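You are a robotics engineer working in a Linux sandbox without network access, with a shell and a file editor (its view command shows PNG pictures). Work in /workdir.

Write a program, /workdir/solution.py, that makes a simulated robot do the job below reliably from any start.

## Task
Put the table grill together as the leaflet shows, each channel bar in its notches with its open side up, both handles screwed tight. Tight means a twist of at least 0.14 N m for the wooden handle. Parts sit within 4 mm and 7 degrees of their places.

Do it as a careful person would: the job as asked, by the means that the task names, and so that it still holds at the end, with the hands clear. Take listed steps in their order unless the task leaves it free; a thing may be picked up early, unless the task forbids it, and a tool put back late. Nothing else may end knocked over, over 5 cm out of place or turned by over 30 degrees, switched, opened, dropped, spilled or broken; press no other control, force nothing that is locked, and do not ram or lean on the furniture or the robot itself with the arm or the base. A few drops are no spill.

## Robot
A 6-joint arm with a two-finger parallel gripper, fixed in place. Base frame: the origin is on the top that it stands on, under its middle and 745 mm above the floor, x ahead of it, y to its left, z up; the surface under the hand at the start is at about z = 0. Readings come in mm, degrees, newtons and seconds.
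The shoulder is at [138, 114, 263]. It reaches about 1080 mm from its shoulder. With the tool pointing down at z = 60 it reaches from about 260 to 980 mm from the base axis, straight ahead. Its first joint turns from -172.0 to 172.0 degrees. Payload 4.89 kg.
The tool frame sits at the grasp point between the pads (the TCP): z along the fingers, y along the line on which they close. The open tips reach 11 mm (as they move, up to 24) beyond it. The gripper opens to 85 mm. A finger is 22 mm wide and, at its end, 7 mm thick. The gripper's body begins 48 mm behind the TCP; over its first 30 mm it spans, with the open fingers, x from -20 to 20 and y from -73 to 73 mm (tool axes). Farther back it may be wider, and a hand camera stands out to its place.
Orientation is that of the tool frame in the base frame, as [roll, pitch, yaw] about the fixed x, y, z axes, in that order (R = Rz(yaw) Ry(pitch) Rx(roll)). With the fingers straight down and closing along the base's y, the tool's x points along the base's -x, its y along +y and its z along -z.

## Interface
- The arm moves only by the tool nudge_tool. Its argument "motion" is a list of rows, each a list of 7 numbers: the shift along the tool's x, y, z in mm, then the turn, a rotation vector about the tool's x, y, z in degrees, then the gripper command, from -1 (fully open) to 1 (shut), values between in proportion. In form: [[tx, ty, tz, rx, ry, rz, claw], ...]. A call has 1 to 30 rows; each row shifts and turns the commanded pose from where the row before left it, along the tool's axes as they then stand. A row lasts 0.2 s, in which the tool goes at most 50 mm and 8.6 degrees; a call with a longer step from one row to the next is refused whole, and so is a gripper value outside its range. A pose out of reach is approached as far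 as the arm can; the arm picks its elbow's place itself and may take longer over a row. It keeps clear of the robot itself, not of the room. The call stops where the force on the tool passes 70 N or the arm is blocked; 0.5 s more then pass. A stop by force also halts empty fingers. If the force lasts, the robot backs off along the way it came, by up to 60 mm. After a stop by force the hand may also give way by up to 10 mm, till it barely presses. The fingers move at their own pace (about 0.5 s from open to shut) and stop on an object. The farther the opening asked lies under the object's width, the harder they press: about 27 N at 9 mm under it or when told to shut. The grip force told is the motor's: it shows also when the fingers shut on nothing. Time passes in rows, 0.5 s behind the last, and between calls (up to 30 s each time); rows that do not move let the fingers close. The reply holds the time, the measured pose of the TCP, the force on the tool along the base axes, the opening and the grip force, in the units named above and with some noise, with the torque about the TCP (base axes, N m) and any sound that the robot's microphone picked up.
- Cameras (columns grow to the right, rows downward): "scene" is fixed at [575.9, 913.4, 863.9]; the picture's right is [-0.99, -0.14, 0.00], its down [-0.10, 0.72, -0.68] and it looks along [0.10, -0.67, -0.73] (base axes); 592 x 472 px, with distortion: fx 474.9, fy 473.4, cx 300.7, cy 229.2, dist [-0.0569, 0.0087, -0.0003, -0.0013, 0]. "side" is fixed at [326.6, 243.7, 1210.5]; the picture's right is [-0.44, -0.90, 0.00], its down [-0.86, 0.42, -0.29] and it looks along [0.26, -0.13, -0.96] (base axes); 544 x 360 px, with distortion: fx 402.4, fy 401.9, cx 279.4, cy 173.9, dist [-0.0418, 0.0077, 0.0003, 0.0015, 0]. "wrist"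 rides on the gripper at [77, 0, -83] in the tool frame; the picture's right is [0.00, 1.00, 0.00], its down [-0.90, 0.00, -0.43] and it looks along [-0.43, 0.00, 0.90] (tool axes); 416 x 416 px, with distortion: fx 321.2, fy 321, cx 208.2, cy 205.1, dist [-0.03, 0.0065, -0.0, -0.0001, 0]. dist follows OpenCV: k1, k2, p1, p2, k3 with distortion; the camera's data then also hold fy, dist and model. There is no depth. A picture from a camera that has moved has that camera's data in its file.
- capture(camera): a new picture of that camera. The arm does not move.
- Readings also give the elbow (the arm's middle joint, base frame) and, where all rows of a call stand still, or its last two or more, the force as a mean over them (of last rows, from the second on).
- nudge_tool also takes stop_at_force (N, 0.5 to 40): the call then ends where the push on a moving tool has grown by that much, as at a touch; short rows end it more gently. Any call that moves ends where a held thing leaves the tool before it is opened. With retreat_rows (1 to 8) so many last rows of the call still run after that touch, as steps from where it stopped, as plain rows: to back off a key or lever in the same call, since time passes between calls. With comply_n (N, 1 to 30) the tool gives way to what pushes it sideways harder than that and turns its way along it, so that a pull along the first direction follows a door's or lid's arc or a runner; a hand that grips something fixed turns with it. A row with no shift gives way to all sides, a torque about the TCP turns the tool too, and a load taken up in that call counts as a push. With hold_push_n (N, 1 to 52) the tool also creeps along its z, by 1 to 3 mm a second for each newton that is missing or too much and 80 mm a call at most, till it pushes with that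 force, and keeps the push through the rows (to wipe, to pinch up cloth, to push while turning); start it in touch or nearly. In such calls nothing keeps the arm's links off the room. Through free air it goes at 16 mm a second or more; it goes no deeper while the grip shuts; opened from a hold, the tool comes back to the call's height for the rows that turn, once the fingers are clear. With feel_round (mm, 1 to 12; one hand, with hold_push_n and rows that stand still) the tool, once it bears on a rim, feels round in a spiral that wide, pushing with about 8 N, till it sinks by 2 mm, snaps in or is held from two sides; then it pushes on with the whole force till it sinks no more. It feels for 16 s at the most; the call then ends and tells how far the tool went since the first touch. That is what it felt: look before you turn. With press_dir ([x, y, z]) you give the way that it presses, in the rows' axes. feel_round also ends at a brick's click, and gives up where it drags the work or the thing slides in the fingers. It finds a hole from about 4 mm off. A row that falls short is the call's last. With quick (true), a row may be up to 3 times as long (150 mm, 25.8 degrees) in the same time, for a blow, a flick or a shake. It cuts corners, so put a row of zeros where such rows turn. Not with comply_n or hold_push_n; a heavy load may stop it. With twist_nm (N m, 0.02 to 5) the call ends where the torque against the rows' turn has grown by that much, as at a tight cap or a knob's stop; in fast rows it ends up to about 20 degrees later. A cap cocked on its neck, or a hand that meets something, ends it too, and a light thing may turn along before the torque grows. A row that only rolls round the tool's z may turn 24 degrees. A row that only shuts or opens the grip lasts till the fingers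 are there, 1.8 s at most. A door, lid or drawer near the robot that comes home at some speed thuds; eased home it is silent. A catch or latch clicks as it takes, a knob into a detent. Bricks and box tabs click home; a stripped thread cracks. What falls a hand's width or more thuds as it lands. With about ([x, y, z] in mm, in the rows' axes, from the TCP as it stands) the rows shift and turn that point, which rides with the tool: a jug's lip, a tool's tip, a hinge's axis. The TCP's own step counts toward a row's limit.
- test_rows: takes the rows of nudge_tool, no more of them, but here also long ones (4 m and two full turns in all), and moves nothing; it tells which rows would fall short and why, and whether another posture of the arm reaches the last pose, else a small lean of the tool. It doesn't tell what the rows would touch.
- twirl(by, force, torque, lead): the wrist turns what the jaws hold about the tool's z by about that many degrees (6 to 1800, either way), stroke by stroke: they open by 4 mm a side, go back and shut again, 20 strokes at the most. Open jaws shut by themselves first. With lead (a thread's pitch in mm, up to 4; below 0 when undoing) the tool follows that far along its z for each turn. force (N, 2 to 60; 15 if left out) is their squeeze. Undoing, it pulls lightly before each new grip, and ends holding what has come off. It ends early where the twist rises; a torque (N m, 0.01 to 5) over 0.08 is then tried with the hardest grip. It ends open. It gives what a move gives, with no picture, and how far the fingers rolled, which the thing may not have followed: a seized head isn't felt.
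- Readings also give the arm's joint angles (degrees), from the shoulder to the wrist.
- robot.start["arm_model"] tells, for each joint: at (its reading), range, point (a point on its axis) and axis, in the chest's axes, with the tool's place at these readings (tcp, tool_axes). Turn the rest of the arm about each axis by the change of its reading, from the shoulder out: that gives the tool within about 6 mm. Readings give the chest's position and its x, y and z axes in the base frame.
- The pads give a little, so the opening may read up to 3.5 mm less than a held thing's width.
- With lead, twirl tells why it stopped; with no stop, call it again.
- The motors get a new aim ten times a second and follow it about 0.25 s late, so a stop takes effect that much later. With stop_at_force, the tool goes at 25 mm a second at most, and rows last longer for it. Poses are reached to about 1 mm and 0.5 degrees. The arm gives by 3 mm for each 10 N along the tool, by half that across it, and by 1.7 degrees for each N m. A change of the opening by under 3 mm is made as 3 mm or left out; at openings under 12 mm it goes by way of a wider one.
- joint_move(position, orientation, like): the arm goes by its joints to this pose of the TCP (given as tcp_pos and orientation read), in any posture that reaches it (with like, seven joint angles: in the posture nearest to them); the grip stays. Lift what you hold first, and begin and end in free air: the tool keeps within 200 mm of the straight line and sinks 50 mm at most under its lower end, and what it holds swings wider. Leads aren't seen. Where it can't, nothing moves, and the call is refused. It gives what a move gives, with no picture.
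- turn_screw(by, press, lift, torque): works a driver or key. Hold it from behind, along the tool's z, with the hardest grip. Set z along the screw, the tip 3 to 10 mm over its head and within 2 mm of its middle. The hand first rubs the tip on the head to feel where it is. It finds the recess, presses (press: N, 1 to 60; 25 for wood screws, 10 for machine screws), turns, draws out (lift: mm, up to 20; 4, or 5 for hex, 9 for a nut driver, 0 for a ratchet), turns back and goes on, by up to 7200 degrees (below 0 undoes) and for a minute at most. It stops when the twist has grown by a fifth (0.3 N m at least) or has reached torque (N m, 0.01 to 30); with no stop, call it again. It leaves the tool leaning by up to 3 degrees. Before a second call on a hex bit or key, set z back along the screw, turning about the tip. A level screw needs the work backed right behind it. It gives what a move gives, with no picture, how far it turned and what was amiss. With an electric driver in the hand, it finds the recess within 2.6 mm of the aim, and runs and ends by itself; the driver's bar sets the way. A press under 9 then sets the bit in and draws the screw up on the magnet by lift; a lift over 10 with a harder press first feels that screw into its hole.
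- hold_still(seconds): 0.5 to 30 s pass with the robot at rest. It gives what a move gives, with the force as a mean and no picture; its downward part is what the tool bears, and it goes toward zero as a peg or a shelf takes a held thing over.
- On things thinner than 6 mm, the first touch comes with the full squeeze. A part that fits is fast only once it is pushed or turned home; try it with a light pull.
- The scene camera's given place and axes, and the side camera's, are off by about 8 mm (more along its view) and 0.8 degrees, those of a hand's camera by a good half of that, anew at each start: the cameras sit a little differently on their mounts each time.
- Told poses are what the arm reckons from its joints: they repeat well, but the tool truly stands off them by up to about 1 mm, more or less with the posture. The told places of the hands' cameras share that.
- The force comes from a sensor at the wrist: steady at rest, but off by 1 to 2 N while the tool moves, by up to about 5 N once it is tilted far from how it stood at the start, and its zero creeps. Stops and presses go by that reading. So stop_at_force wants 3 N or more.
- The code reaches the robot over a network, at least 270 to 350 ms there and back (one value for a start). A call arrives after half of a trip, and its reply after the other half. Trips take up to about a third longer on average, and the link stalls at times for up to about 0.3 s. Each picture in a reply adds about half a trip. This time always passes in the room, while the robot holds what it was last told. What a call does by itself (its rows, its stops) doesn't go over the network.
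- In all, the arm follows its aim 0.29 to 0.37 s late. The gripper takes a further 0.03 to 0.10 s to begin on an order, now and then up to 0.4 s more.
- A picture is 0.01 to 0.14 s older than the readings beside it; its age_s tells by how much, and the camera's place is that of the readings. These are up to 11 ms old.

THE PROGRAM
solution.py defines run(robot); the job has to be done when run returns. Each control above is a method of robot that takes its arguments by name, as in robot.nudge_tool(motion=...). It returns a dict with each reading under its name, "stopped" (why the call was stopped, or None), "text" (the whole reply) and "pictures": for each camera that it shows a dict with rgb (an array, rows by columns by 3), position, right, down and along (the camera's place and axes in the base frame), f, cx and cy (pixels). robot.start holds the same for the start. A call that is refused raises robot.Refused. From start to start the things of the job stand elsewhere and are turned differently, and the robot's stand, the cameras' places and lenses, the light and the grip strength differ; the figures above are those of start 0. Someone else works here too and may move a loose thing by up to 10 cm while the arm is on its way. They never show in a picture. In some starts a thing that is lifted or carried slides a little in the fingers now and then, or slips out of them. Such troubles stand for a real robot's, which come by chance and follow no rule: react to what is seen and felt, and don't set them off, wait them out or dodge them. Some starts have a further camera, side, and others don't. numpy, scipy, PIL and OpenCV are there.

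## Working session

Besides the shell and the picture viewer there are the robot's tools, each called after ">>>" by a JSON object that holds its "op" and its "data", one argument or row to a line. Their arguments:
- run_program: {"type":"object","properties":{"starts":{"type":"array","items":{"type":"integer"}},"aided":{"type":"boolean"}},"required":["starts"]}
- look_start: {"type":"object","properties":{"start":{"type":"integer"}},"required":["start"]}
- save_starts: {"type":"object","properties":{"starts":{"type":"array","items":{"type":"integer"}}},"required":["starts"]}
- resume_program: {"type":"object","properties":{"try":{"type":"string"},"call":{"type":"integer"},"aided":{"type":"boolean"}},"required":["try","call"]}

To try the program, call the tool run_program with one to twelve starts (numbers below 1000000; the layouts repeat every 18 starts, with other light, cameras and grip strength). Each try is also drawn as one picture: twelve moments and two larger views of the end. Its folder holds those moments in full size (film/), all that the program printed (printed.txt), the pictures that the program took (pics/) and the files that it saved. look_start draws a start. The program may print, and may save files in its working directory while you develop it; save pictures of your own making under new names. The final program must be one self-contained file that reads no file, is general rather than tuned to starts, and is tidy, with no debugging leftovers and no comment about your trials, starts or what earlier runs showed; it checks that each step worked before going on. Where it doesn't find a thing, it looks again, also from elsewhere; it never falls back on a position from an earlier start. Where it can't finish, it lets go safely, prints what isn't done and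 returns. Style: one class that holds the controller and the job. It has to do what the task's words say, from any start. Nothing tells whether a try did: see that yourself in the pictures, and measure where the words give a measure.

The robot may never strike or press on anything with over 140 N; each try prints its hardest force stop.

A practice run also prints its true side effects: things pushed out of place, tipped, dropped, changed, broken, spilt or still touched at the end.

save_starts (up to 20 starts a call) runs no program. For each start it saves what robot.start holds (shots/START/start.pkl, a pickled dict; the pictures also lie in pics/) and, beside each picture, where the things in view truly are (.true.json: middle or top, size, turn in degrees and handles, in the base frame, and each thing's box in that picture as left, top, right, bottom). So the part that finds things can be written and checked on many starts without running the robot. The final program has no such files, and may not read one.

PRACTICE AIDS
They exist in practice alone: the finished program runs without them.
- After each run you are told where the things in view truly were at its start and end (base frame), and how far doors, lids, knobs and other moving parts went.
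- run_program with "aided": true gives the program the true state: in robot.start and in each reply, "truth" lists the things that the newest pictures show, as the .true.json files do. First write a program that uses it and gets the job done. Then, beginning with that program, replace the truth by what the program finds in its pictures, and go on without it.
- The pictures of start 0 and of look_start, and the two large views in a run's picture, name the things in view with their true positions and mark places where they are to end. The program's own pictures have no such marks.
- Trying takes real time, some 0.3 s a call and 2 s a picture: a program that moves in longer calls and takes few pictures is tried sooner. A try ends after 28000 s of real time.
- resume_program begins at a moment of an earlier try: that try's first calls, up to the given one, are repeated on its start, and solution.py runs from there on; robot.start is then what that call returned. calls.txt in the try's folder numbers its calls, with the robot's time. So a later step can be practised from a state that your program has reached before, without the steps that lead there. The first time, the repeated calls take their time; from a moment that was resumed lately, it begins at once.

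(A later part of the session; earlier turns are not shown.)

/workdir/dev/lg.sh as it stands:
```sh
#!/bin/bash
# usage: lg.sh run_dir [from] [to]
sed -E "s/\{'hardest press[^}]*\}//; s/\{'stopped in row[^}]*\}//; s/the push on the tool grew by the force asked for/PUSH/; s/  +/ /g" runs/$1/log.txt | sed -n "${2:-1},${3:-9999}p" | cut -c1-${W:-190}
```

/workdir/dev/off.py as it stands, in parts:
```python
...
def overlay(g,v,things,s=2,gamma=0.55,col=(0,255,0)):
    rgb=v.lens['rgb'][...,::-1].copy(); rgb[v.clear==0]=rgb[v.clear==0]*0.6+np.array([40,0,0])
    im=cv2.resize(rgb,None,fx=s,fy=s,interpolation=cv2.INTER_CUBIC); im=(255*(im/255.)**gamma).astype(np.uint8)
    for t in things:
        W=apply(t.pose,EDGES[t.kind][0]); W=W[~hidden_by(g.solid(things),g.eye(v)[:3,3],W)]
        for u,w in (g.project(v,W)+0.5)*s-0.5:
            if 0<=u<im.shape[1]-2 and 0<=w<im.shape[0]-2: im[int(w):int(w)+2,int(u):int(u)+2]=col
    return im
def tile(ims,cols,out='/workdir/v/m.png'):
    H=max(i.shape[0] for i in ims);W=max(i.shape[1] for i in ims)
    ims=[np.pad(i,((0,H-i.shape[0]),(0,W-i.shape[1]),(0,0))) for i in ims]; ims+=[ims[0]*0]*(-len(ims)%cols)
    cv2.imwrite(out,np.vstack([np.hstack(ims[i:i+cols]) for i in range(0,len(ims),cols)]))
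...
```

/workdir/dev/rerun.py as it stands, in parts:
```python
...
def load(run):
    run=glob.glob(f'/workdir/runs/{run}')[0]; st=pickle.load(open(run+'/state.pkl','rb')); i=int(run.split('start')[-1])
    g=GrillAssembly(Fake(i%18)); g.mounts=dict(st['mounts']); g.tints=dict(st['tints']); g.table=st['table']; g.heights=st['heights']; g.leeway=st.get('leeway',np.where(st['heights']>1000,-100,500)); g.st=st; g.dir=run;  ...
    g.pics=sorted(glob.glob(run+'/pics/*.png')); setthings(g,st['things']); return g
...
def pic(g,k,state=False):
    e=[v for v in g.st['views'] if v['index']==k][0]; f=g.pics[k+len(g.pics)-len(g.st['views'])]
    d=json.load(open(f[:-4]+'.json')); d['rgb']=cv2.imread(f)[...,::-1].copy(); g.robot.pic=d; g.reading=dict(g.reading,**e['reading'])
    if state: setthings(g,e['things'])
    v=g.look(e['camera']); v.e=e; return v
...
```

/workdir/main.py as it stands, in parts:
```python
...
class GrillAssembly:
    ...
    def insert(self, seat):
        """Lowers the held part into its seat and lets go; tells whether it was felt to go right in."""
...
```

>>> {"op": "run_program", "data": {
  "starts": [4,5,6,7,8,10,11,12,13],
  "aided": true
}}

```text
start 4: the program ran to its end; ended at 1276 s after 564 calls; force stops 0; side effects: none; picture: runs/018_start4/film.png
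truly, at the start (base frame, mm): table grill firebox middle [550.0, -280.0, 51.0], turned -180.0 degrees; ember pan middle [81.0, -362.0, 21.0], turned -50.0 degrees; grease gutter middle [605.0, -2.0, 9.0], turned 133.0 degrees; notched rail middle [314.0, -319.0, 26.0], turned -93.0 degrees; notched rail middle [272.0, -317.0, 26.0], turned -93.0 degrees; wind shield middle [230.0, -315.0, 49.0], turned -93.0 degrees; channel bar middle [895.0, -215.0, 8.0], turned -90.0 degrees; channel bar middle [638.0, -501.0, 8.0], turned -177.0 degrees; channel bar middle [882.0, -285.0, 8.0], turned 88.0 degrees; channel bar middle [825.0, 4.0, 8.0], turned 163.0 degrees; channel bar middle [934.0, -342.0, 8.0], turned 82.0 degrees; channel bar middle [758.0, -509.0, 8.0], turned 94.0 degrees; channel bar middle [925.0, -416.0, 8.0], turned -92.0 degrees; channel bar middle [954.0, -549.0, 8.0], turned -167.0 degrees; wooden handle middle [745.0, -106.0, 14.0], turned -97.0 degrees; wooden handle middle [426.0, -30.0, 14.0], turned 37.0 degrees
truly, at the end (base frame, mm): table grill firebox middle [549.0, -279.0, 51.0], turned 180.0 degrees; ember pan middle [550.0, -295.0, 61.0], turned 0.0 degrees; grease gutter middle [549.0, -196.0, 77.0], turned 180.0 degrees; notched rail middle [548.0, -339.0, 92.0], turned 0.0 degrees; notched rail middle [549.0, -244.0, 87.0], turned 0.0 degrees; wind shield middle [550.0, -373.0, 116.0], turned 0.0 degrees; channel bar middle [565.0, -279.0, 104.0], turned 0.0 degrees; channel bar middle [596.0, -280.0, 104.0], turned 180.0 degrees; channel bar middle [500.0, -279.0, 104.0], turned 180.0 degrees; channel bar middle [628.0, -279.0, 104.0], turned -1.0 degrees; channel bar middle [469.0, -278.0, 104.0], turned 180.0 degrees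; channel bar middle [533.0, -278.0, 104.0], turned -180.0 degrees; channel bar middle [436.0, -278.0, 104.0], turned 0.0 degrees; channel bar middle [661.0, -278.0, 104.0], turned 0.0 degrees; wooden handle middle [727.0, -292.0, 93.0], turned 36.0 degrees; wooden handle middle [371.0, -292.0, 93.0], turned 126.0 degrees
the grill is put together

start 5: the program ran to its end; ended at 1196 s after 585 calls; force stops 0; side effects: pressed on patio with the arm or base; picture: runs/018_start5/film.png
truly, at the start (base frame, mm): table grill firebox middle [350.0, -510.0, 51.0], turned -85.0 degrees; ember pan middle [301.0, -919.0, 21.0], turned 0.0 degrees; grease gutter middle [59.0, -437.0, 9.0], turned -55.0 degrees; notched rail middle [395.0, -746.0, 26.0], turned 0.0 degrees; notched rail middle [395.0, -788.0, 26.0], turned 0.0 degrees; wind shield middle [395.0, -830.0, 49.0], turned 0.0 degrees; channel bar middle [295.0, -181.0, 8.0], turned 6.0 degrees; channel bar middle [421.0, -163.0, 8.0], turned 19.0 degrees; channel bar middle [232.0, -115.0, 8.0], turned -167.0 degrees; channel bar middle [474.0, -280.0, 8.0], turned -92.0 degrees; channel bar middle [338.0, -189.0, 8.0], turned -179.0 degrees; channel bar middle [485.0, -155.0, 8.0], turned 0.0 degrees; channel bar middle [643.0, -113.0, 8.0], turned -99.0 degrees; channel bar middle [660.0, -308.0, 8.0], turned -176.0 degrees; wooden handle middle [156.0, -251.0, 14.0], turned -41.0 degrees; wooden handle middle [99.0, -838.0, 14.0], turned -144.0 degrees
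truly, at the end (base frame, mm): table grill firebox middle [350.0, -510.0, 51.0], turned -85.0 degrees; ember pan middle [364.0, -509.0, 61.0], turned -85.0 degrees; grease gutter middle [268.0, -517.0, 77.0], turned 95.0 degrees; notched rail middle [315.0, -513.0, 87.0], turned -85.0 degrees; notched rail middle [395.0, -789.0, 17.0], turned -1.0 degrees; wind shield middle [504.0, -498.0, 2.0], turned 95.0 degrees; channel bar middle [295.0, -181.0, 8.0], turned 6.0 degrees; channel bar middle [421.0, -163.0, 8.0], turned 19.0 degrees; channel bar middle [232.0, -115.0, 8.0], turned -167.0 degrees; channel bar middle [474.0, -280.0, 8.0], turned -92.0 degrees; channel bar middle [338.0, -189.0, 8.0], turned -179.0 degrees; channel bar middle [485.0, -155.0, 8.0], turned 0.0 degrees; channel bar middle [643.0, -113.0, 8.0], turned -99.0 degrees; channel bar middle [660.0, -308.0, 8.0], turned -176.0 degrees; wooden handle middle [379.0, -686.0, 93.0], turned 135.0 degrees; wooden handle middle [347.0, -331.0, 93.0], turned 132.0 degrees
rear rail: the firebox is not where it was
part of the table was not seen: the arm did not arrive: stopped in row 10: the arm was blocked (upper arm on something outside); the commanded pose is now the measured one
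rear rail: the firebox is not where it was
rear rail: none is in sight
rear rail: the firebox is not where it was
rear rail: the firebox is not where it was
part of the table was not seen: the arm did not arrive: stopped in row 12: the arm was blocked (upper arm on something outside); the commanded pose is now the measured one
rear rail: none is in sight
rear rail: the firebox is not where it was
rear rail: the firebox is not where it was
not done: rear rail, wind shield, channel bar 1, channel bar 2, channel bar 3, channel bar 4, channel bar 5, channel bar 6, channel bar 7, channel bar 8

start 6: the program ran to its end; ended at 916 s after 512 calls; force stops 0; side effects: none; picture: runs/018_start6/film.png
truly, at the start (base frame, mm): table grill firebox middle [497.0, -319.0, 51.0], turned 179.0 degrees; ember pan middle [33.0, -347.0, 21.0], turned -90.0 degrees; grease gutter middle [481.0, -163.0, 9.0], turned -180.0 degrees; notched rail middle [260.0, -399.0, 26.0], turned -94.0 degrees; notched rail middle [218.0, -396.0, 26.0], turned -94.0 degrees; wind shield middle [176.0, -393.0, 49.0], turned -94.0 degrees; channel bar middle [806.0, -274.0, 8.0], turned 118.0 degrees; channel bar middle [788.0, -114.0, 8.0], turned 109.0 degrees; channel bar middle [722.0, -671.0, 8.0], turned -71.0 degrees; channel bar middle [938.0, -247.0, 8.0], turned -166.0 degrees; channel bar middle [887.0, -395.0, 8.0], turned -101.0 degrees; channel bar middle [805.0, -446.0, 8.0], turned 91.0 degrees; channel bar middle [568.0, -551.0, 8.0], turned 23.0 degrees; channel bar middle [710.0, -553.0, 8.0], turned -74.0 degrees; wooden handle middle [753.0, -379.0, 14.0], turned -76.0 degrees; wooden handle middle [441.0, -77.0, 14.0], turned 130.0 degrees
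truly, at the end (base frame, mm): table grill firebox middle [497.0, -319.0, 51.0], turned 179.0 degrees; ember pan middle [33.0, -347.0, 21.0], turned -90.0 degrees; grease gutter middle [481.0, -163.0, 9.0], turned -180.0 degrees; notched rail middle [260.0, -399.0, 26.0], turned -94.0 degrees; notched rail middle [218.0, -396.0, 26.0], turned -94.0 degrees; wind shield middle [176.0, -393.0, 49.0], turned -94.0 degrees; channel bar middle [806.0, -274.0, 8.0], turned 118.0 degrees; channel bar middle [788.0, -114.0, 8.0], turned 109.0 degrees; channel bar middle [722.0, -671.0, 8.0], turned -71.0 degrees; channel bar middle [938.0, -247.0, 8.0], turned -166.0 degrees; channel bar middle [887.0, -395.0, 8.0], turned -101.0 degrees; channel bar middle [805.0, -446.0, 8.0], turned 91.0 degrees; channel bar middle [568.0, -551.0, 8.0], turned 23.0 degrees; channel bar middle [710.0, -553.0, 8.0], turned -74.0 degrees; wooden handle middle [705.0, -346.0, 14.0], turned -165.0 degrees; wooden handle middle [319.0, -330.0, 93.0], turned -19.0 degrees
left handle: the fingers met something
left handle: the fingers met something
left handle: the fingers met something
left handle: the fingers met something
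left handle: the fingers met something
left handle: the fingers met something
left handle: the fingers met something
not done: left handle, ember pan, grease gutter, front rail, rear rail, wind shield, channel bar 1, channel bar 2, channel bar 3, channel bar 4, channel bar 5, channel bar 6, channel bar 7, channel bar 8

start 7: the program ran to its end; ended at 1467 s after 717 calls; force stops 0; side effects: none; picture: runs/018_start7/film.png
truly, at the start (base frame, mm): table grill firebox middle [307.0, -456.0, 51.0], turned -90.0 degrees; ember pan middle [316.0, -933.0, 21.0], turned 9.0 degrees; grease gutter middle [18.0, -560.0, 9.0], turned -83.0 degrees; notched rail middle [399.0, -727.0, 26.0], turned -15.0 degrees; notched rail middle [388.0, -768.0, 26.0], turned -15.0 degrees; wind shield middle [377.0, -808.0, 49.0], turned -15.0 degrees; channel bar middle [84.0, -287.0, 8.0], turned -176.0 degrees; channel bar middle [274.0, -75.0, 8.0], turned 26.0 degrees; channel bar middle [348.0, -155.0, 8.0], turned 1.0 degrees; channel bar middle [399.0, -135.0, 8.0], turned 176.0 degrees; channel bar middle [449.0, -137.0, 8.0], turned 1.0 degrees; channel bar middle [487.0, -192.0, 8.0], turned -2.0 degrees; channel bar middle [585.0, -372.0, 8.0], turned 114.0 degrees; channel bar middle [603.0, -174.0, 8.0], turned -45.0 degrees; wooden handle middle [182.0, -194.0, 14.0], turned 111.0 degrees; wooden handle middle [67.0, -760.0, 14.0], turned -153.0 degrees
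truly, at the end (base frame, mm): table grill firebox middle [306.0, -455.0, 51.0], turned -89.0 degrees; ember pan middle [320.0, -454.0, 61.0], turned -89.0 degrees; grease gutter middle [224.0, -455.0, 77.0], turned -89.0 degrees; notched rail middle [271.0, -457.0, 87.0], turned -89.0 degrees; notched rail middle [384.0, -767.0, 17.0], turned -15.0 degrees; wind shield middle [443.0, -454.0, 13.0], turned 90.0 degrees; channel bar middle [84.0, -287.0, 8.0], turned -176.0 degrees; channel bar middle [274.0, -75.0, 8.0], turned 26.0 degrees; channel bar middle [348.0, -155.0, 8.0], turned 1.0 degrees; channel bar middle [399.0, -135.0, 8.0], turned 176.0 degrees; channel bar middle [449.0, -137.0, 8.0], turned 1.0 degrees; channel bar middle [487.0, -192.0, 8.0], turned -2.0 degrees; channel bar middle [585.0, -372.0, 8.0], turned 114.0 degrees; channel bar middle [603.0, -174.0, 8.0], turned -45.0 degrees; wooden handle middle [321.0, -633.0, 93.0], turned 87.0 degrees; wooden handle middle [318.0, -277.0, 93.0], turned 72.0 degrees
right handle: the arm did not arrive: out of reach
rear rail: the firebox is not where it was
part of the table was not seen: the arm did not arrive: stopped in row 10: the arm was blocked (upper arm on something outside); the commanded pose is now the measured one
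rear rail: the firebox is not where it was
rear rail: the firebox is not where it was
rear rail: the firebox is not where it was
rear rail: the firebox is not where it was
rear rail: the firebox is not where it was
rear rail: none is in sight
rear rail: none is in sight
not done: rear rail, wind shield, channel bar 1, channel bar 2, channel bar 3, channel bar 4, channel bar 5, channel bar 6, channel bar 7, channel bar 8

start 8: the program ran to its end; ended at 2019 s after 985 calls; force stops 0; side effects: none; picture: runs/018_start8/film.png
truly, at the start (base frame, mm): table grill firebox middle [602.0, 90.0, 51.0], turned -134.0 degrees; ember pan middle [249.0, -208.0, 21.0], turned -45.0 degrees; grease gutter middle [293.0, 129.0, 9.0], turned -107.0 degrees; notched rail middle [456.0, -89.0, 26.0], turned -46.0 degrees; notched rail middle [426.0, -118.0, 26.0], turned -46.0 degrees; wind shield middle [396.0, -148.0, 49.0], turned -46.0 degrees; channel bar middle [794.0, 529.0, 8.0], turned 106.0 degrees; channel bar middle [520.0, 290.0, 8.0], turned 143.0 degrees; channel bar middle [873.0, 379.0, 8.0], turned -44.0 degrees; channel bar middle [805.0, 416.0, 8.0], turned -43.0 degrees; channel bar middle [908.0, 244.0, 8.0], turned -54.0 degrees; channel bar middle [720.0, -10.0, 8.0], turned -38.0 degrees; channel bar middle [921.0, 128.0, 8.0], turned 133.0 degrees; channel bar middle [948.0, 52.0, 8.0], turned -51.0 degrees; wooden handle middle [594.0, 450.0, 14.0], turned -131.0 degrees; wooden handle middle [439.0, 379.0, 14.0], turned 138.0 degrees
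truly, at the end (base frame, mm): table grill firebox middle [599.0, 88.0, 51.0], turned -134.0 degrees; ember pan middle [612.0, 78.0, 61.0], turned 46.0 degrees; grease gutter middle [540.0, 145.0, 77.0], turned 46.0 degrees; notched rail middle [642.0, 45.0, 92.0], turned 46.0 degrees; notched rail middle [597.0, 138.0, 81.0], turned 45.0 degrees; wind shield middle [668.0, 24.0, 116.0], turned 46.0 degrees; channel bar middle [794.0, 529.0, 8.0], turned 106.0 degrees; channel bar middle [676.0, 168.0, 107.0], turned 46.0 degrees; channel bar middle [873.0, 379.0, 8.0], turned -44.0 degrees; channel bar middle [632.0, 122.0, 102.0], turned -134.0 degrees; channel bar middle [919.0, 237.0, 8.0], turned -48.0 degrees; channel bar middle [653.0, 146.0, 105.0], turned 46.0 degrees; channel bar middle [610.0, 101.0, 101.0], turned 45.0 degrees; channel bar middle [948.0, 51.0, 8.0], turned -50.0 degrees; wooden handle middle [732.0, 208.0, 93.0], turned 87.0 degrees; wooden handle middle [486.0, -50.0, 93.0], turned -10.0 degrees
ember pan: it slipped out of the fingers
channel bar 5: it slipped out of the fingers
channel bar 5: it does not go in
channel bar 5: the firebox could not be measured
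channel bar 5: it slipped out of the fingers
not done: channel bar 5, channel bar 6, channel bar 7, channel bar 8

start 10: the program ran to its end; ended at 1450 s after 608 calls; force stops 0; side effects: none; picture: runs/018_start10/film.png
truly, at the start (base frame, mm): table grill firebox middle [550.0, -280.0, 51.0], turned 180.0 degrees; ember pan middle [114.0, -316.0, 21.0], turned -103.0 degrees; grease gutter middle [553.0, -13.0, 9.0], turned 46.0 degrees; notched rail middle [318.0, -331.0, 26.0], turned -91.0 degrees; notched rail middle [276.0, -330.0, 26.0], turned -91.0 degrees; wind shield middle [234.0, -329.0, 49.0], turned -91.0 degrees; channel bar middle [834.0, -71.0, 8.0], turned 155.0 degrees; channel bar middle [861.0, -258.0, 8.0], turned -90.0 degrees; channel bar middle [853.0, -310.0, 8.0], turned 95.0 degrees; channel bar middle [858.0, -420.0, 8.0], turned -156.0 degrees; channel bar middle [974.0, -161.0, 8.0], turned -60.0 degrees; channel bar middle [708.0, -445.0, 8.0], turned -87.0 degrees; channel bar middle [942.0, -556.0, 8.0], turned 81.0 degrees; channel bar middle [664.0, -598.0, 8.0], turned -39.0 degrees; wooden handle middle [967.0, -393.0, 14.0], turned -139.0 degrees; wooden handle middle [386.0, -37.0, 14.0], turned 161.0 degrees
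truly, at the end (base frame, mm): table grill firebox middle [550.0, -279.0, 51.0], turned 180.0 degrees; ember pan middle [549.0, -294.0, 61.0], turned 0.0 degrees; grease gutter middle [550.0, -197.0, 77.0], turned 180.0 degrees; notched rail middle [549.0, -339.0, 92.0], turned 0.0 degrees; notched rail middle [550.0, -244.0, 87.0], turned 0.0 degrees; wind shield middle [550.0, -373.0, 116.0], turned 0.0 degrees; channel bar middle [630.0, -280.0, 104.0], turned 0.0 degrees; channel bar middle [861.0, -258.0, 8.0], turned -90.0 degrees; channel bar middle [853.0, -310.0, 8.0], turned 95.0 degrees; channel bar middle [858.0, -420.0, 8.0], turned -156.0 degrees; channel bar middle [974.0, -161.0, 8.0], turned -60.0 degrees; channel bar middle [701.0, -40.0, 8.0], turned -90.0 degrees; channel bar middle [661.0, -278.0, 104.0], turned 0.0 degrees; channel bar middle [664.0, -598.0, 8.0], turned -39.0 degrees; wooden handle middle [728.0, -292.0, 93.0], turned 38.0 degrees; wooden handle middle [372.0, -292.0, 93.0], turned 68.0 degrees
right handle: it slipped out of the fingers
not done: channel bar 3, channel bar 4, channel bar 5, channel bar 6, channel bar 7, channel bar 8

start 11: the program ran to its end; ended at 1349 s after 645 calls; force stops 0; side effects: none; picture: runs/018_start11/film.png
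truly, at the start (base frame, mm): table grill firebox middle [547.0, 154.0, 51.0], turned -136.0 degrees; ember pan middle [293.0, -206.0, 21.0], turned -38.0 degrees; grease gutter middle [336.0, 362.0, 9.0], turned 133.0 degrees; notched rail middle [388.0, -29.0, 26.0], turned -45.0 degrees; notched rail middle [359.0, -59.0, 26.0], turned -45.0 degrees; wind shield middle [329.0, -88.0, 49.0], turned -45.0 degrees; channel bar middle [820.0, 325.0, 8.0], turned -50.0 degrees; channel bar middle [709.0, 444.0, 8.0], turned -47.0 degrees; channel bar middle [515.0, 506.0, 8.0], turned 69.0 degrees; channel bar middle [811.0, 390.0, 8.0], turned -40.0 degrees; channel bar middle [751.0, 401.0, 8.0], turned -43.0 degrees; channel bar middle [924.0, 288.0, 8.0], turned 157.0 degrees; channel bar middle [755.0, 88.0, 8.0], turned -74.0 degrees; channel bar middle [1005.0, 183.0, 8.0], turned -173.0 degrees; wooden handle middle [609.0, 536.0, 14.0], turned 89.0 degrees; wooden handle middle [224.0, 226.0, 14.0], turned 163.0 degrees
truly, at the end (base frame, mm): table grill firebox middle [546.0, 155.0, 51.0], turned -136.0 degrees; ember pan middle [557.0, 145.0, 61.0], turned 44.0 degrees; grease gutter middle [489.0, 215.0, 77.0], turned -136.0 degrees; notched rail middle [588.0, 111.0, 92.0], turned 44.0 degrees; notched rail middle [522.0, 181.0, 87.0], turned 44.0 degrees; wind shield middle [611.0, 87.0, 116.0], turned 44.0 degrees; channel bar middle [534.0, 145.0, 104.0], turned -137.0 degrees; channel bar middle [581.0, 189.0, 104.0], turned -137.0 degrees; channel bar middle [627.0, 234.0, 104.0], turned -136.0 degrees; channel bar middle [511.0, 122.0, 104.0], turned -136.0 degrees; channel bar middle [558.0, 167.0, 104.0], turned -137.0 degrees; channel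 bar middle [489.0, 100.0, 104.0], turned -136.0 degrees; channel bar middle [603.0, 210.0, 104.0], turned -137.0 degrees; channel bar middle [465.0, 78.0, 104.0], turned 44.0 degrees; wooden handle middle [684.0, 268.0, 93.0], turned 87.0 degrees; wooden handle middle [426.0, 23.0, 93.0], turned 92.0 degrees
channel bar 8: the fingers did not shut on it
channel bar 8: the firebox could not be measured
the grill is put together

start 12: the program ran to its end; ended at 1692 s after 792 calls; force stops 0; side effects: none; picture: runs/018_start12/film.png
truly, at the start (base frame, mm): table grill firebox middle [517.0, -361.0, 51.0], turned 175.0 degrees; ember pan middle [17.0, -369.0, 21.0], turned -115.0 degrees; grease gutter middle [554.0, -79.0, 9.0], turned -120.0 degrees; notched rail middle [261.0, -327.0, 26.0], turned -86.0 degrees; notched rail middle [219.0, -330.0, 26.0], turned -86.0 degrees; wind shield middle [178.0, -334.0, 49.0], turned -86.0 degrees; channel bar middle [867.0, -251.0, 8.0], turned -101.0 degrees; channel bar middle [843.0, -344.0, 8.0], turned -88.0 degrees; channel bar middle [720.0, -37.0, 8.0], turned 151.0 degrees; channel bar middle [848.0, -436.0, 8.0], turned -84.0 degrees; channel bar middle [866.0, -490.0, 8.0], turned 97.0 degrees; channel bar middle [557.0, -585.0, 8.0], turned 76.0 degrees; channel bar middle [934.0, -552.0, 8.0], turned 83.0 degrees; channel bar middle [692.0, -646.0, 8.0], turned -180.0 degrees; wooden handle middle [760.0, -180.0, 14.0], turned 51.0 degrees; wooden handle middle [362.0, -114.0, 14.0], turned -119.0 degrees
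truly, at the end (base frame, mm): table grill firebox middle [517.0, -359.0, 51.0], turned 175.0 degrees; ember pan middle [517.0, -374.0, 61.0], turned -5.0 degrees; grease gutter middle [524.0, -277.0, 77.0], turned -5.0 degrees; notched rail middle [512.0, -419.0, 92.0], turned -5.0 degrees; notched rail middle [519.0, -324.0, 87.0], turned -5.0 degrees; wind shield middle [509.0, -453.0, 116.0], turned -5.0 degrees; channel bar middle [533.0, -360.0, 104.0], turned -4.0 degrees; channel bar middle [500.0, -358.0, 104.0], turned -4.0 degrees; channel bar middle [597.0, -365.0, 104.0], turned -4.0 degrees; channel bar middle [469.0, -355.0, 104.0], turned -4.0 degrees; channel bar middle [405.0, -351.0, 104.0], turned 176.0 degrees; channel bar middle [565.0, -364.0, 104.0], turned 175.0 degrees; channel bar middle [628.0, -369.0, 104.0], turned 175.0 degrees; channel bar middle [437.0, -352.0, 104.0], turned -4.0 degrees; wooden handle middle [693.0, -388.0, 93.0], turned 28.0 degrees; wooden handle middle [339.0, -357.0, 93.0], turned -31.0 degrees
channel bar 4: it slipped out of the fingers
channel bar 4: it slipped out of the fingers
channel bar 4: it slipped out of the fingers
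the grill is put together

start 13: the program ran to its end; ended at 1036 s after 480 calls; force stops 0; side effects: none; picture: runs/018_start13/film.png
truly, at the start (base frame, mm): table grill firebox middle [444.0, -351.0, 51.0], turned -180.0 degrees; ember pan middle [-8.0, -344.0, 21.0], turned -74.0 degrees; grease gutter middle [359.0, -183.0, 9.0], turned -173.0 degrees; notched rail middle [207.0, -414.0, 26.0], turned -97.0 degrees; notched rail middle [165.0, -409.0, 26.0], turned -97.0 degrees; wind shield middle [124.0, -404.0, 49.0], turned -97.0 degrees; channel bar middle [825.0, -316.0, 8.0], turned 122.0 degrees; channel bar middle [668.0, -120.0, 8.0], turned 57.0 degrees; channel bar middle [684.0, -289.0, 8.0], turned 14.0 degrees; channel bar middle [884.0, -521.0, 8.0], turned -78.0 degrees; channel bar middle [740.0, -445.0, 8.0], turned -107.0 degrees; channel bar middle [695.0, -710.0, 8.0], turned -130.0 degrees; channel bar middle [576.0, -553.0, 8.0], turned 88.0 degrees; channel bar middle [833.0, -589.0, 8.0], turned -81.0 degrees; wooden handle middle [486.0, -98.0, 14.0], turned 101.0 degrees; wooden handle middle [376.0, -20.0, 14.0], turned 73.0 degrees
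truly, at the end (base frame, mm): table grill firebox middle [445.0, -348.0, 51.0], turned -179.0 degrees; ember pan middle [-8.0, -344.0, 21.0], turned -74.0 degrees; grease gutter middle [359.0, -183.0, 9.0], turned -173.0 degrees; notched rail middle [207.0, -414.0, 26.0], turned -97.0 degrees; notched rail middle [165.0, -409.0, 26.0], turned -97.0 degrees; wind shield middle [124.0, -404.0, 49.0], turned -97.0 degrees; channel bar middle [825.0, -316.0, 8.0], turned 122.0 degrees; channel bar middle [668.0, -120.0, 8.0], turned 57.0 degrees; channel bar middle [684.0, -289.0, 8.0], turned 14.0 degrees; channel bar middle [884.0, -521.0, 8.0], turned -78.0 degrees; channel bar middle [740.0, -445.0, 8.0], turned -107.0 degrees; channel bar middle [695.0, -710.0, 8.0], turned -130.0 degrees; channel bar middle [576.0, -553.0, 8.0], turned 88.0 degrees; channel bar middle [833.0, -589.0, 8.0], turned -81.0 degrees; wooden handle middle [623.0, -357.0, 93.0], turned 134.0 degrees; wooden handle middle [267.0, -365.0, 93.0], turned 121.0 degrees
left handle: something holds it down
left handle: something holds it down
left handle: something holds it down
left handle: something holds it down
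left handle: something holds it down
left handle: something holds it down
not done: left handle, ember pan, grease gutter, front rail, rear rail, wind shield, channel bar 1, channel bar 2, channel bar 3, channel bar 4, channel bar 5, channel bar 6, channel bar 7, channel bar 8
```

```bash
cd /workdir; python3 dev/ins.py 018_start5 | cut -c1-220; python3 dev/ins.py 018_start7 | cut -c1-220; grep -h "ARM PRESS" runs/018_start[57]/log.txt | cut -c1-300
```

```text
== 018_start5
p-1 TAKE_ST
p16 upright low [-0.3, -0.3, -0.5]
p18 upright | held [-0.1, 0.3, -0.4] -6.0 t0 fb [0.4, -0.1] low [0.4, -0.6, 4.2]
p23 upright low [0.5, -0.7, 0.1]
p25 upright | held [0.1, 0.1, -0.1] -5.8 t0 fb [0.4, -0.2] low [0.8, 0.1, 4.1]
p30 pan | held [1.7, -0.6, -0.3] -0.3 t0 fb [0.3, -0.3] fit -0.9,2.6,-0.2 low [1.0, -0.1, -0.4]
p35 gutter | held [-0.2, -0.2, 0.5] 0.1 t0 fb [0.0, -0.3] fit -0.0,-4.2,-0.6 low [-0.2, 0.1, 0.8]
p40 rail | held [-0.9, 0.4, -0.2] -0.3 t0 fb [0.4, -0.1] fit -0.4,-0.1,-0.6 low [0.4, 0.4, -0.2]
p45 rail | held [0.0, 0.0, 0.4] 0.2 t1 fb [0.1, 0.0] fit 0.0,0.2,0.2 FR:sank FR:sank low [-2.1, -2.2, 19.0] -> is_there False !! advance ('the firebox is not where it was')
p49 TAKE_ST !!!! ARM PRESS ['47 N'] [-69.0, -43.1, 0.0, 125.4, 83.8, 71.5, 94.4] [ !! take_stock ('the firebox is not where it was')
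p62 TAKE_ST
p78 rail !! advance ('none is in sight')
p78 TAKE_ST !! take_stock ('the firebox is not where it was')
p92 TAKE_ST !! take_stock ('the firebox is not where it was')
p106 TAKE_ST !!!! ARM PRESS ['161 N'] [-68.7, -43.0, 0.0, 124.1, 88.1, 79.8, 121.5]
p123 rail !! advance ('none is in sight')
p123 TAKE_ST !! take_stock ('the firebox is not where it was')
p137 TAKE_ST !! take_stock ('the firebox is not where it was')
== 018_start7
p-1 TAKE_ST
p16 upright !! advance ('the arm did not arrive: out of reach')
p17 TAKE_ST
p33 upright low [0.1, -0.5, 0.0]
p35 upright low [0.1, 0.8, -0.5]
p37 upright | held [-0.8, -0.7, 0.1] -16.4 t1 fb [-0.7, -0.2] low [-0.7, -0.1, 4.0]
p42 upright low [1.4, -0.3, 0.3]
p44 upright | held [0.2, -0.4, -0.1] -11.7 t0 fb [-0.5, -0.2] low [-0.1, 0.1, 3.8]
p49 pan | held [0.2, -0.3, 0.3] 0.7 t0 fb [-1.0, 0.4] fit 0.6,0.3,-0.1 low [-0.4, 0.1, -0.3]
p54 gutter | held [0.6, -0.2, 3.4] -0.4 t1 fb [-1.0, 0.5] fit -0.0,-0.7,-0.0 FR:none low [1.6, -0.5, -0.9]
p59 rail | held [0.4, -0.1, 0.3] -0.2 t0 fb [0.3, 0.4] fit 0.7,-0.1,-0.1 low [-1.2, -0.5, 0.1]
p64 rail | held [-0.1, -0.2, -0.1] 0.2 t1 fb [0.2, 0.4] fit -0.4,0.2,-0.1 FR:sank FR:none FR:none low [-4.2, -4.2, 17.0] | held [-4.3, 0.1, -1.3] -0.2 t8 fb [0.2, 0.4] fit 2.3,-0.3,0.1 FR:sank FR:none FR:none FR:none low
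p69 TAKE_ST !!!! ARM PRESS ['49 N'] [-69.0, -43.1, 0.0, 125.4, 83.9, 71.6, 94.7] [ !! take_stock ('the firebox is not where it was')
p82 TAKE_ST !! take_stock ('the firebox is not where it was')
p96 TAKE_ST !! take_stock ('the firebox is not where it was')
p110 TAKE_ST !! take_stock ('the firebox is not where it was')
p124 TAKE_ST !! take_stock ('the firebox is not where it was')
p138 TAKE_ST
p155 rail !! advance ('none is in sight')
p155 TAKE_ST
p173 rail !! advance ('none is in sight')
[287 736s p53] !!!! ARM PRESS ['47 N'] [-69.0, -43.1, 0.0, 125.4, 83.8, 71.5, 94.4] [329.9, -115.3, 399.2] [179.9, -18.6, 16.9]
[475 1018s p115] !!!! ARM PRESS ['161 N'] [-68.7, -43.0, 0.0, 124.1, 88.1, 79.8, 121.5] [306.7, -146.4, 410.4] [179.3, -12.3, -9.5]
[417 1017s p73] !!!! ARM PRESS ['49 N'] [-69.0, -43.1, 0.0, 125.4, 83.9, 71.6, 94.7] [330.0, -115.9, 399.2] [179.9, -18.5, 16.5]
```

```bash
cd /workdir; grep -h twirl runs/018*/log.txt | sed -E 's/  +/ /g' | cut -c1-260 | head -50
```

```text
[193 432s p43] twirl [] [371.6, -292.9, 111.6] F [0.8, -0.4, 0.2] [0.05, 0.12, 0.0] gap 41.2 {'fingers rolled': 720.0, 'strokes': 5} 
[194 481s p43] twirl [] the twist at the wrist rose to the torque asked for [371.2, -292.1, 109.8] F [1.0, 0.0, -0.2] [0.02, 0.15, 0.02] gap 41.2 {'fingers rolled': 544.0, 'strokes': 5} 
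[249 630s p50] twirl [] [727.5, -292.5, 110.4] F [0.7, 0.3, 0.6] [-0.03, 0.12, 0.01] gap 41.2 {'fingers rolled': 720.0, 'strokes': 5} 
[250 674s p50] twirl [] the twist at the wrist rose to the torque asked for [728.0, -292.2, 109.1] F [0.3, -0.4, 0.2] [0.05, 0.04, 0.01] gap 41.2 {'fingers rolled': 348.0, 'strokes': 5} 
[99 241s p21] twirl [] [426.8, 22.1, 110.1] F [-0.7, 0.9, -0.5] [-0.13, -0.12, 0.01] gap 41.1 {'fingers rolled': 720.0, 'strokes': 5} 
[100 286s p21] twirl [] the twist at the wrist rose to the torque asked for [426.5, 22.3, 108.6] F [-0.5, -0.2, -0.1] [0.04, -0.09, -0.01] gap 41.1 {'fingers rolled': 344.0, 'strokes': 6} 
[151 423s p28] twirl [] [684.8, 268.0, 111.3] F [0.0, 0.4, -0.4] [-0.06, -0.01, -0.02] gap 41.1 {'fingers rolled': 720.0, 'strokes': 5} 
[152 467s p28] twirl [] the twist at the wrist rose to the torque asked for [684.6, 268.1, 110.0] F [-0.2, 0.0, -0.7] [0.01, -0.06, -0.03] gap 41.1 {'fingers rolled': 340.0, 'strokes': 5} 
[123 281s p25] twirl [] [339.2, -357.4, 111.2] F [0.7, -0.5, -0.2] [0.08, 0.1, 0.01] gap 41.1 {'fingers rolled': 720.0, 'strokes': 5} 
[124 328s p25] twirl [] the twist at the wrist rose to the torque asked for [338.8, -357.1, 108.7] F [0.0, -0.2, -0.4] [0.06, -0.01, 0.01] gap 41.7 {'fingers rolled': 557.0, 'strokes': 5} 
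[179 485s p32] twirl [] [693.6, -387.3, 111.0] F [0.6, -0.2, 0.1] [0.04, 0.1, -0.03] gap 41.1 {'fingers rolled': 720.0, 'strokes': 5} 
[180 522s p32] twirl [] the twist at the wrist rose to the torque asked for [693.6, -387.4, 109.4] F [0.5, -0.3, -0.2] [0.06, 0.07, -0.01] gap 41.1 {'fingers rolled': 356.0, 'strokes': 4} 
[93 228s p21] twirl [] [266.3, -364.6, 111.5] F [0.0, 0.0, 0.8] [0.01, -0.01, 0.03] gap 41.5 {'fingers rolled': 720.0, 'strokes': 5} 
[94 276s p21] twirl [] the twist at the wrist rose to the torque asked for [266.1, -364.3, 109.0] F [-0.6, -0.1, 0.6] [0.03, -0.08, 0.0] gap 41.5 {'fingers rolled': 595.0, 'strokes': 6} 
[148 431s p28] twirl [] [621.9, -362.9, 117.0] F [-0.3, 0.2, 1.3] [-0.03, -0.05, -0.01] gap 41.1 {'fingers rolled': 720.0, 'strokes': 5} 
[149 479s p28] twirl [] the twist at the wrist rose to the torque asked for [622.3, -362.4, 116.1] F [-0.6, 0.3, 0.1] [-0.03, -0.11, 0.0] gap 41.1 {'fingers rolled': 570.0, 'strokes': 5} 
[121 290s p23] twirl [] [371.4, -292.1, 112.3] F [0.0, 0.1, -0.1] [-0.02, -0.02, 0.0] gap 41.2 {'fingers rolled': 720.0, 'strokes': 5} 
[122 340s p23] twirl [] the twist at the wrist rose to the torque asked for [371.3, -292.0, 109.8] F [0.7, -0.5, -0.6] [0.06, 0.08, -0.01] gap 41.2 {'fingers rolled': 573.0, 'strokes': 6} 
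[179 490s p30] twirl [] [727.3, -292.3, 112.2] F [0.8, -0.1, 0.2] [0.02, 0.1, 0.0] gap 41.2 {'fingers rolled': 720.0, 'strokes': 5} 
[180 528s p30] twirl [] the twist at the wrist rose to the torque asked for [727.3, -292.0, 111.4] F [0.7, -0.3, 0.9] [0.05, 0.08, -0.01] gap 41.2 {'fingers rolled': 352.0, 'strokes': 4} 
[90 223s p21] twirl [] [378.9, -685.8, 111.8] F [-0.5, 0.0, -0.2] [0.01, -0.07, 0.0] gap 41.0 {'fingers rolled': 720.0, 'strokes': 5} 
[91 259s p21] twirl [] the twist at the wrist rose to the torque asked for [379.2, -686.2, 110.4] F [-0.2, 0.1, -0.4] [-0.03, -0.03, 0.01] gap 41.0 {'fingers rolled': 327.0, 'strokes': 4} 
[144 421s p28] twirl [] [347.0, -331.7, 109.6] F [-1.3, -0.4, 0.1] [0.07, -0.18, 0.0] gap 41.0 {'fingers rolled': 720.0, 'strokes': 6} 
[145 458s p28] twirl [] the twist at the wrist rose to the torque asked for [346.6, -331.6, 108.6] F [-0.8, -0.5, -0.1] [0.05, -0.14, 0.01] gap 41.0 {'fingers rolled': 370.0, 'strokes': 5} 
[96 222s p21] twirl [] [318.8, -330.7, 111.1] F [-0.2, 0.7, 0.6] [-0.1, -0.04, -0.03] gap 41.2 {'fingers rolled': 720.0, 'strokes': 5} 
[97 261s p21] twirl [] the twist at the wrist rose to the torque asked for [318.9, -330.4, 109.8] F [0.1, 0.7, 0.8] [-0.1, 0.0, -0.03] gap 41.2 {'fingers rolled': 410.0, 'strokes': 5} 
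[208 393s p40] twirl [] [321.2, -633.7, 112.8] F [0.5, -0.2, 0.4] [0.05, 0.1, 0.01] gap 41.6 {'fingers rolled': 720.0, 'strokes': 5} 
[209 438s p40] twirl [] the twist at the wrist rose to the torque asked for [320.9, -634.0, 111.1] F [0.0, -0.1, 0.2] [0.01, 0.01, 0.02] gap 41.6 {'fingers rolled': 402.0, 'strokes': 5} 
[260 588s p47] twirl [] [318.0, -277.3, 112.8] F [0.5, 0.1, -0.5] [-0.01, 0.08, 0.02] gap 41.6 {'fingers rolled': 720.0, 'strokes': 5} 
[261 625s p47] twirl [] the twist at the wrist rose to the torque asked for [317.5, -277.6, 111.2] F [0.1, 0.0, 0.1] [0.0, 0.03, 0.03] gap 41.6 {'fingers rolled': 375.0, 'strokes': 4} 
[101 235s p23] twirl [] [487.9, -46.1, 113.3] F [0.0, 0.2, 0.4] [-0.03, 0.01, 0.01] gap 41.0 {'fingers rolled': 720.0, 'strokes': 5} 
[102 283s p23] twirl [] the twist at the wrist rose to the torque asked for [487.1, -46.1, 110.5] F [-0.3, 0.0, 0.5] [-0.01, -0.04, 0.0] gap 41.0 {'fingers rolled': 523.0, 'strokes': 5} 
[152 436s p30] twirl [] [735.7, 209.0, 111.2] F [0.3, -0.4, -0.3] [0.04, 0.06, 0.02] gap 41.0 {'fingers rolled': 720.0, 'strokes': 5} 
[153 472s p30] twirl [] the twist at the wrist rose to the torque asked for [735.5, 208.0, 110.0] F [-1.1, 0.8, 0.7] [-0.13, -0.16, 0.0] gap 41.0 {'fingers rolled': 347.0, 'strokes': 4} 
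```

```bash
cd /workdir; n=$(grep -n "p44\]\|p45\]" runs/018_start5/log.txt | head -1 | cut -d: -f1); W=200 dev/lg.sh 018_start5 $((n+2)) $((n+34))
```

```text
[236 635s p45] ADVANCE rail
[236 635s p45] FIND rail[ 394.4 -789.3 8.5]
[239 640s p46] fit rack 1 q=0.59 moved [-0.1 0.2 0. 0. 0. -0.2] no truth
[239 640s p46] fit rail 1 q=0.60 moved [-0.7 -0.1 -0.1 0.1 0.1 0.2] ERR [-0.1 1.2 -0.6] -0.2 tilt 0
[241 640s p46] plan rail 2 cost 0.6 x 0 z 38 tilt 0 mis [-6. 0. 0.] open 16 q [-75. 62. 57. 125. 92. 105.] [-68. 31. 103. 134. 90. 17.] 0.1s
[241 640s p46] PICK rail[ 395.2 -789.4 8.4]
[245 647s p47] fit rail 1 q=0.61 moved [ 1.4 0.4 -0. -0. -0. 0. ] ERR [ 1.3 1.5 -0.6] -0.2 tilt 0
[247 652s p47] shut 4.3 38.8 [-0.1, -1.2, 1.3]
[252 664s p48] fit firebox 1 q=0.38 moved [-0.1 0.2 -0. 0. 0. 0.1] ERR [ 0.1 0.2 -0.5] 0.1 tilt 0
[252 664s p48] fit rail 1 q=0.52 moved [0. 0.4 0.2 0. 0.2 0. ] ERR [0.1 0.4 0.7] 0.2 tilt 1
[252 664s p48] held rail ERR [0. 0. 0.4] 0.2 tilt 1 fb ERR [ 0.1 0. -0.5] -0.0 tilt 0
[254 668s p48] nudge_tool ['stop_at_force=5'] row 6: PUSH [409.7, -504.8, 136.7] F [-0.3, -0.2, -2.0] [0.05, -0.05, 0.03] gap 4.0 
[255 670s p48] nudge_tool ['stop_at_force=7'] row 6: PUSH [410.1, -505.3, 136.9] F [-0.8, -0.5, -1.9] [0.08, -0.11, 0.02] gap 4.0 
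[256 675s p48] nudge_tool ['feel_round=5'] row 5: it sank and bears again, or is held from two sides [407.5, -505.1, 131.8] F [-0.9, -0.4, -1.9] [0.07, -0.13, 0.02] gap 4.0 {'the tool went since the f
[257 682s p48] nudge_tool ['feel_round=5'] row 5: it sank and bears again, or is held from two sides [407.0, -502.7, 132.7] F [0.2, -2.4, -2.9] [-0.06, -0.1, -0.03] gap 4.0 {'the tool went since the f
[257 682s p48] lowered rail [-2.1 -2.2 19. 0.5 -0.4 3. ]
[262 690s p49] fit firebox 1 q=0.29 moved [-0. 0.2 -0. 0. 0. 0. ] ERR [ 0.1 0.2 -0.5] 0.0 tilt 0
[262 690s p49] -> is_there False
[262 690s p49] !! insert RuntimeError('the firebox is not where it was')
[262 690s p49] !! advance RuntimeError('the firebox is not where it was')
[262 690s p49] FREE_HAND
[263 693s p49] PUT_DOWN rack[ 395.4 -789.2 0. ]
[268 707s p49] !! put_down RuntimeError('there is nothing under it')
[269 709s p49] nudge_tool ['stop_at_force=12'] row 4: PUSH [395.4, -788.9, 38.5] F [-0.6, 0.2, 0.8] [0.0, 0.01, 0.0] gap 4.0 
[271 713s p49] TAKE_STOCK
[287 736s p53] !!!! ARM PRESS ['47 N'] [-69.0, -43.1, 0.0, 125.4, 83.8, 71.5, 94.4] [329.9, -115.3, 399.2] [179.9, -18.6, 16.9]
[287 736s p53] nudge_tool [] row 10: the arm was blocked (upper arm on something outside) [329.9, -115.3, 399.2] F [0.1, 0.1, 0.3] [-0.02, 0.03, 0.05] gap 85.3 {'the upper arm leant on something, up t
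[305 757s p59] FIND firebox[ 350. -510.1 0. ]
[308 762s p60] locate firebox [0.59] ERR [-0.7 -7.4 -0.5] 1.0 tilt 0
[311 768s p61] locate firebox [0.53, 0.33] ERR [ 10.8 -41.3 -0.5] 1.0 tilt 0
[314 774s p62] locate firebox [0.57] ERR [ 1.8 -15.1 -0.5] -2.0 tilt 0
[314 774s p62] !! find RuntimeError('the firebox is not where it was')
[314 774s p62] !! take_stock RuntimeError('the firebox is not where it was')
```

```bash
cd /workdir/dev; cat > /tmp/v1.py <<'E'
import sys; sys.path.insert(0,'/workdir/dev')
from rerun import *
ims=[]
for run,k in (('018_start5',46),('018_start5',47),('018_start5',48),('018_start5',49),('018_start7',67),('018_start7',68)):
    g=load(run); v=pic(g,k,True); g.mounts=dict(v.e['mounts'])
    th=[t for t in g.things if t.kind in('firebox',)]
    ims.append(overlay(g,v,th,s=1.25))
tile(ims,3)
E
python3 /tmp/v1.py
```

```text
(no output)
```

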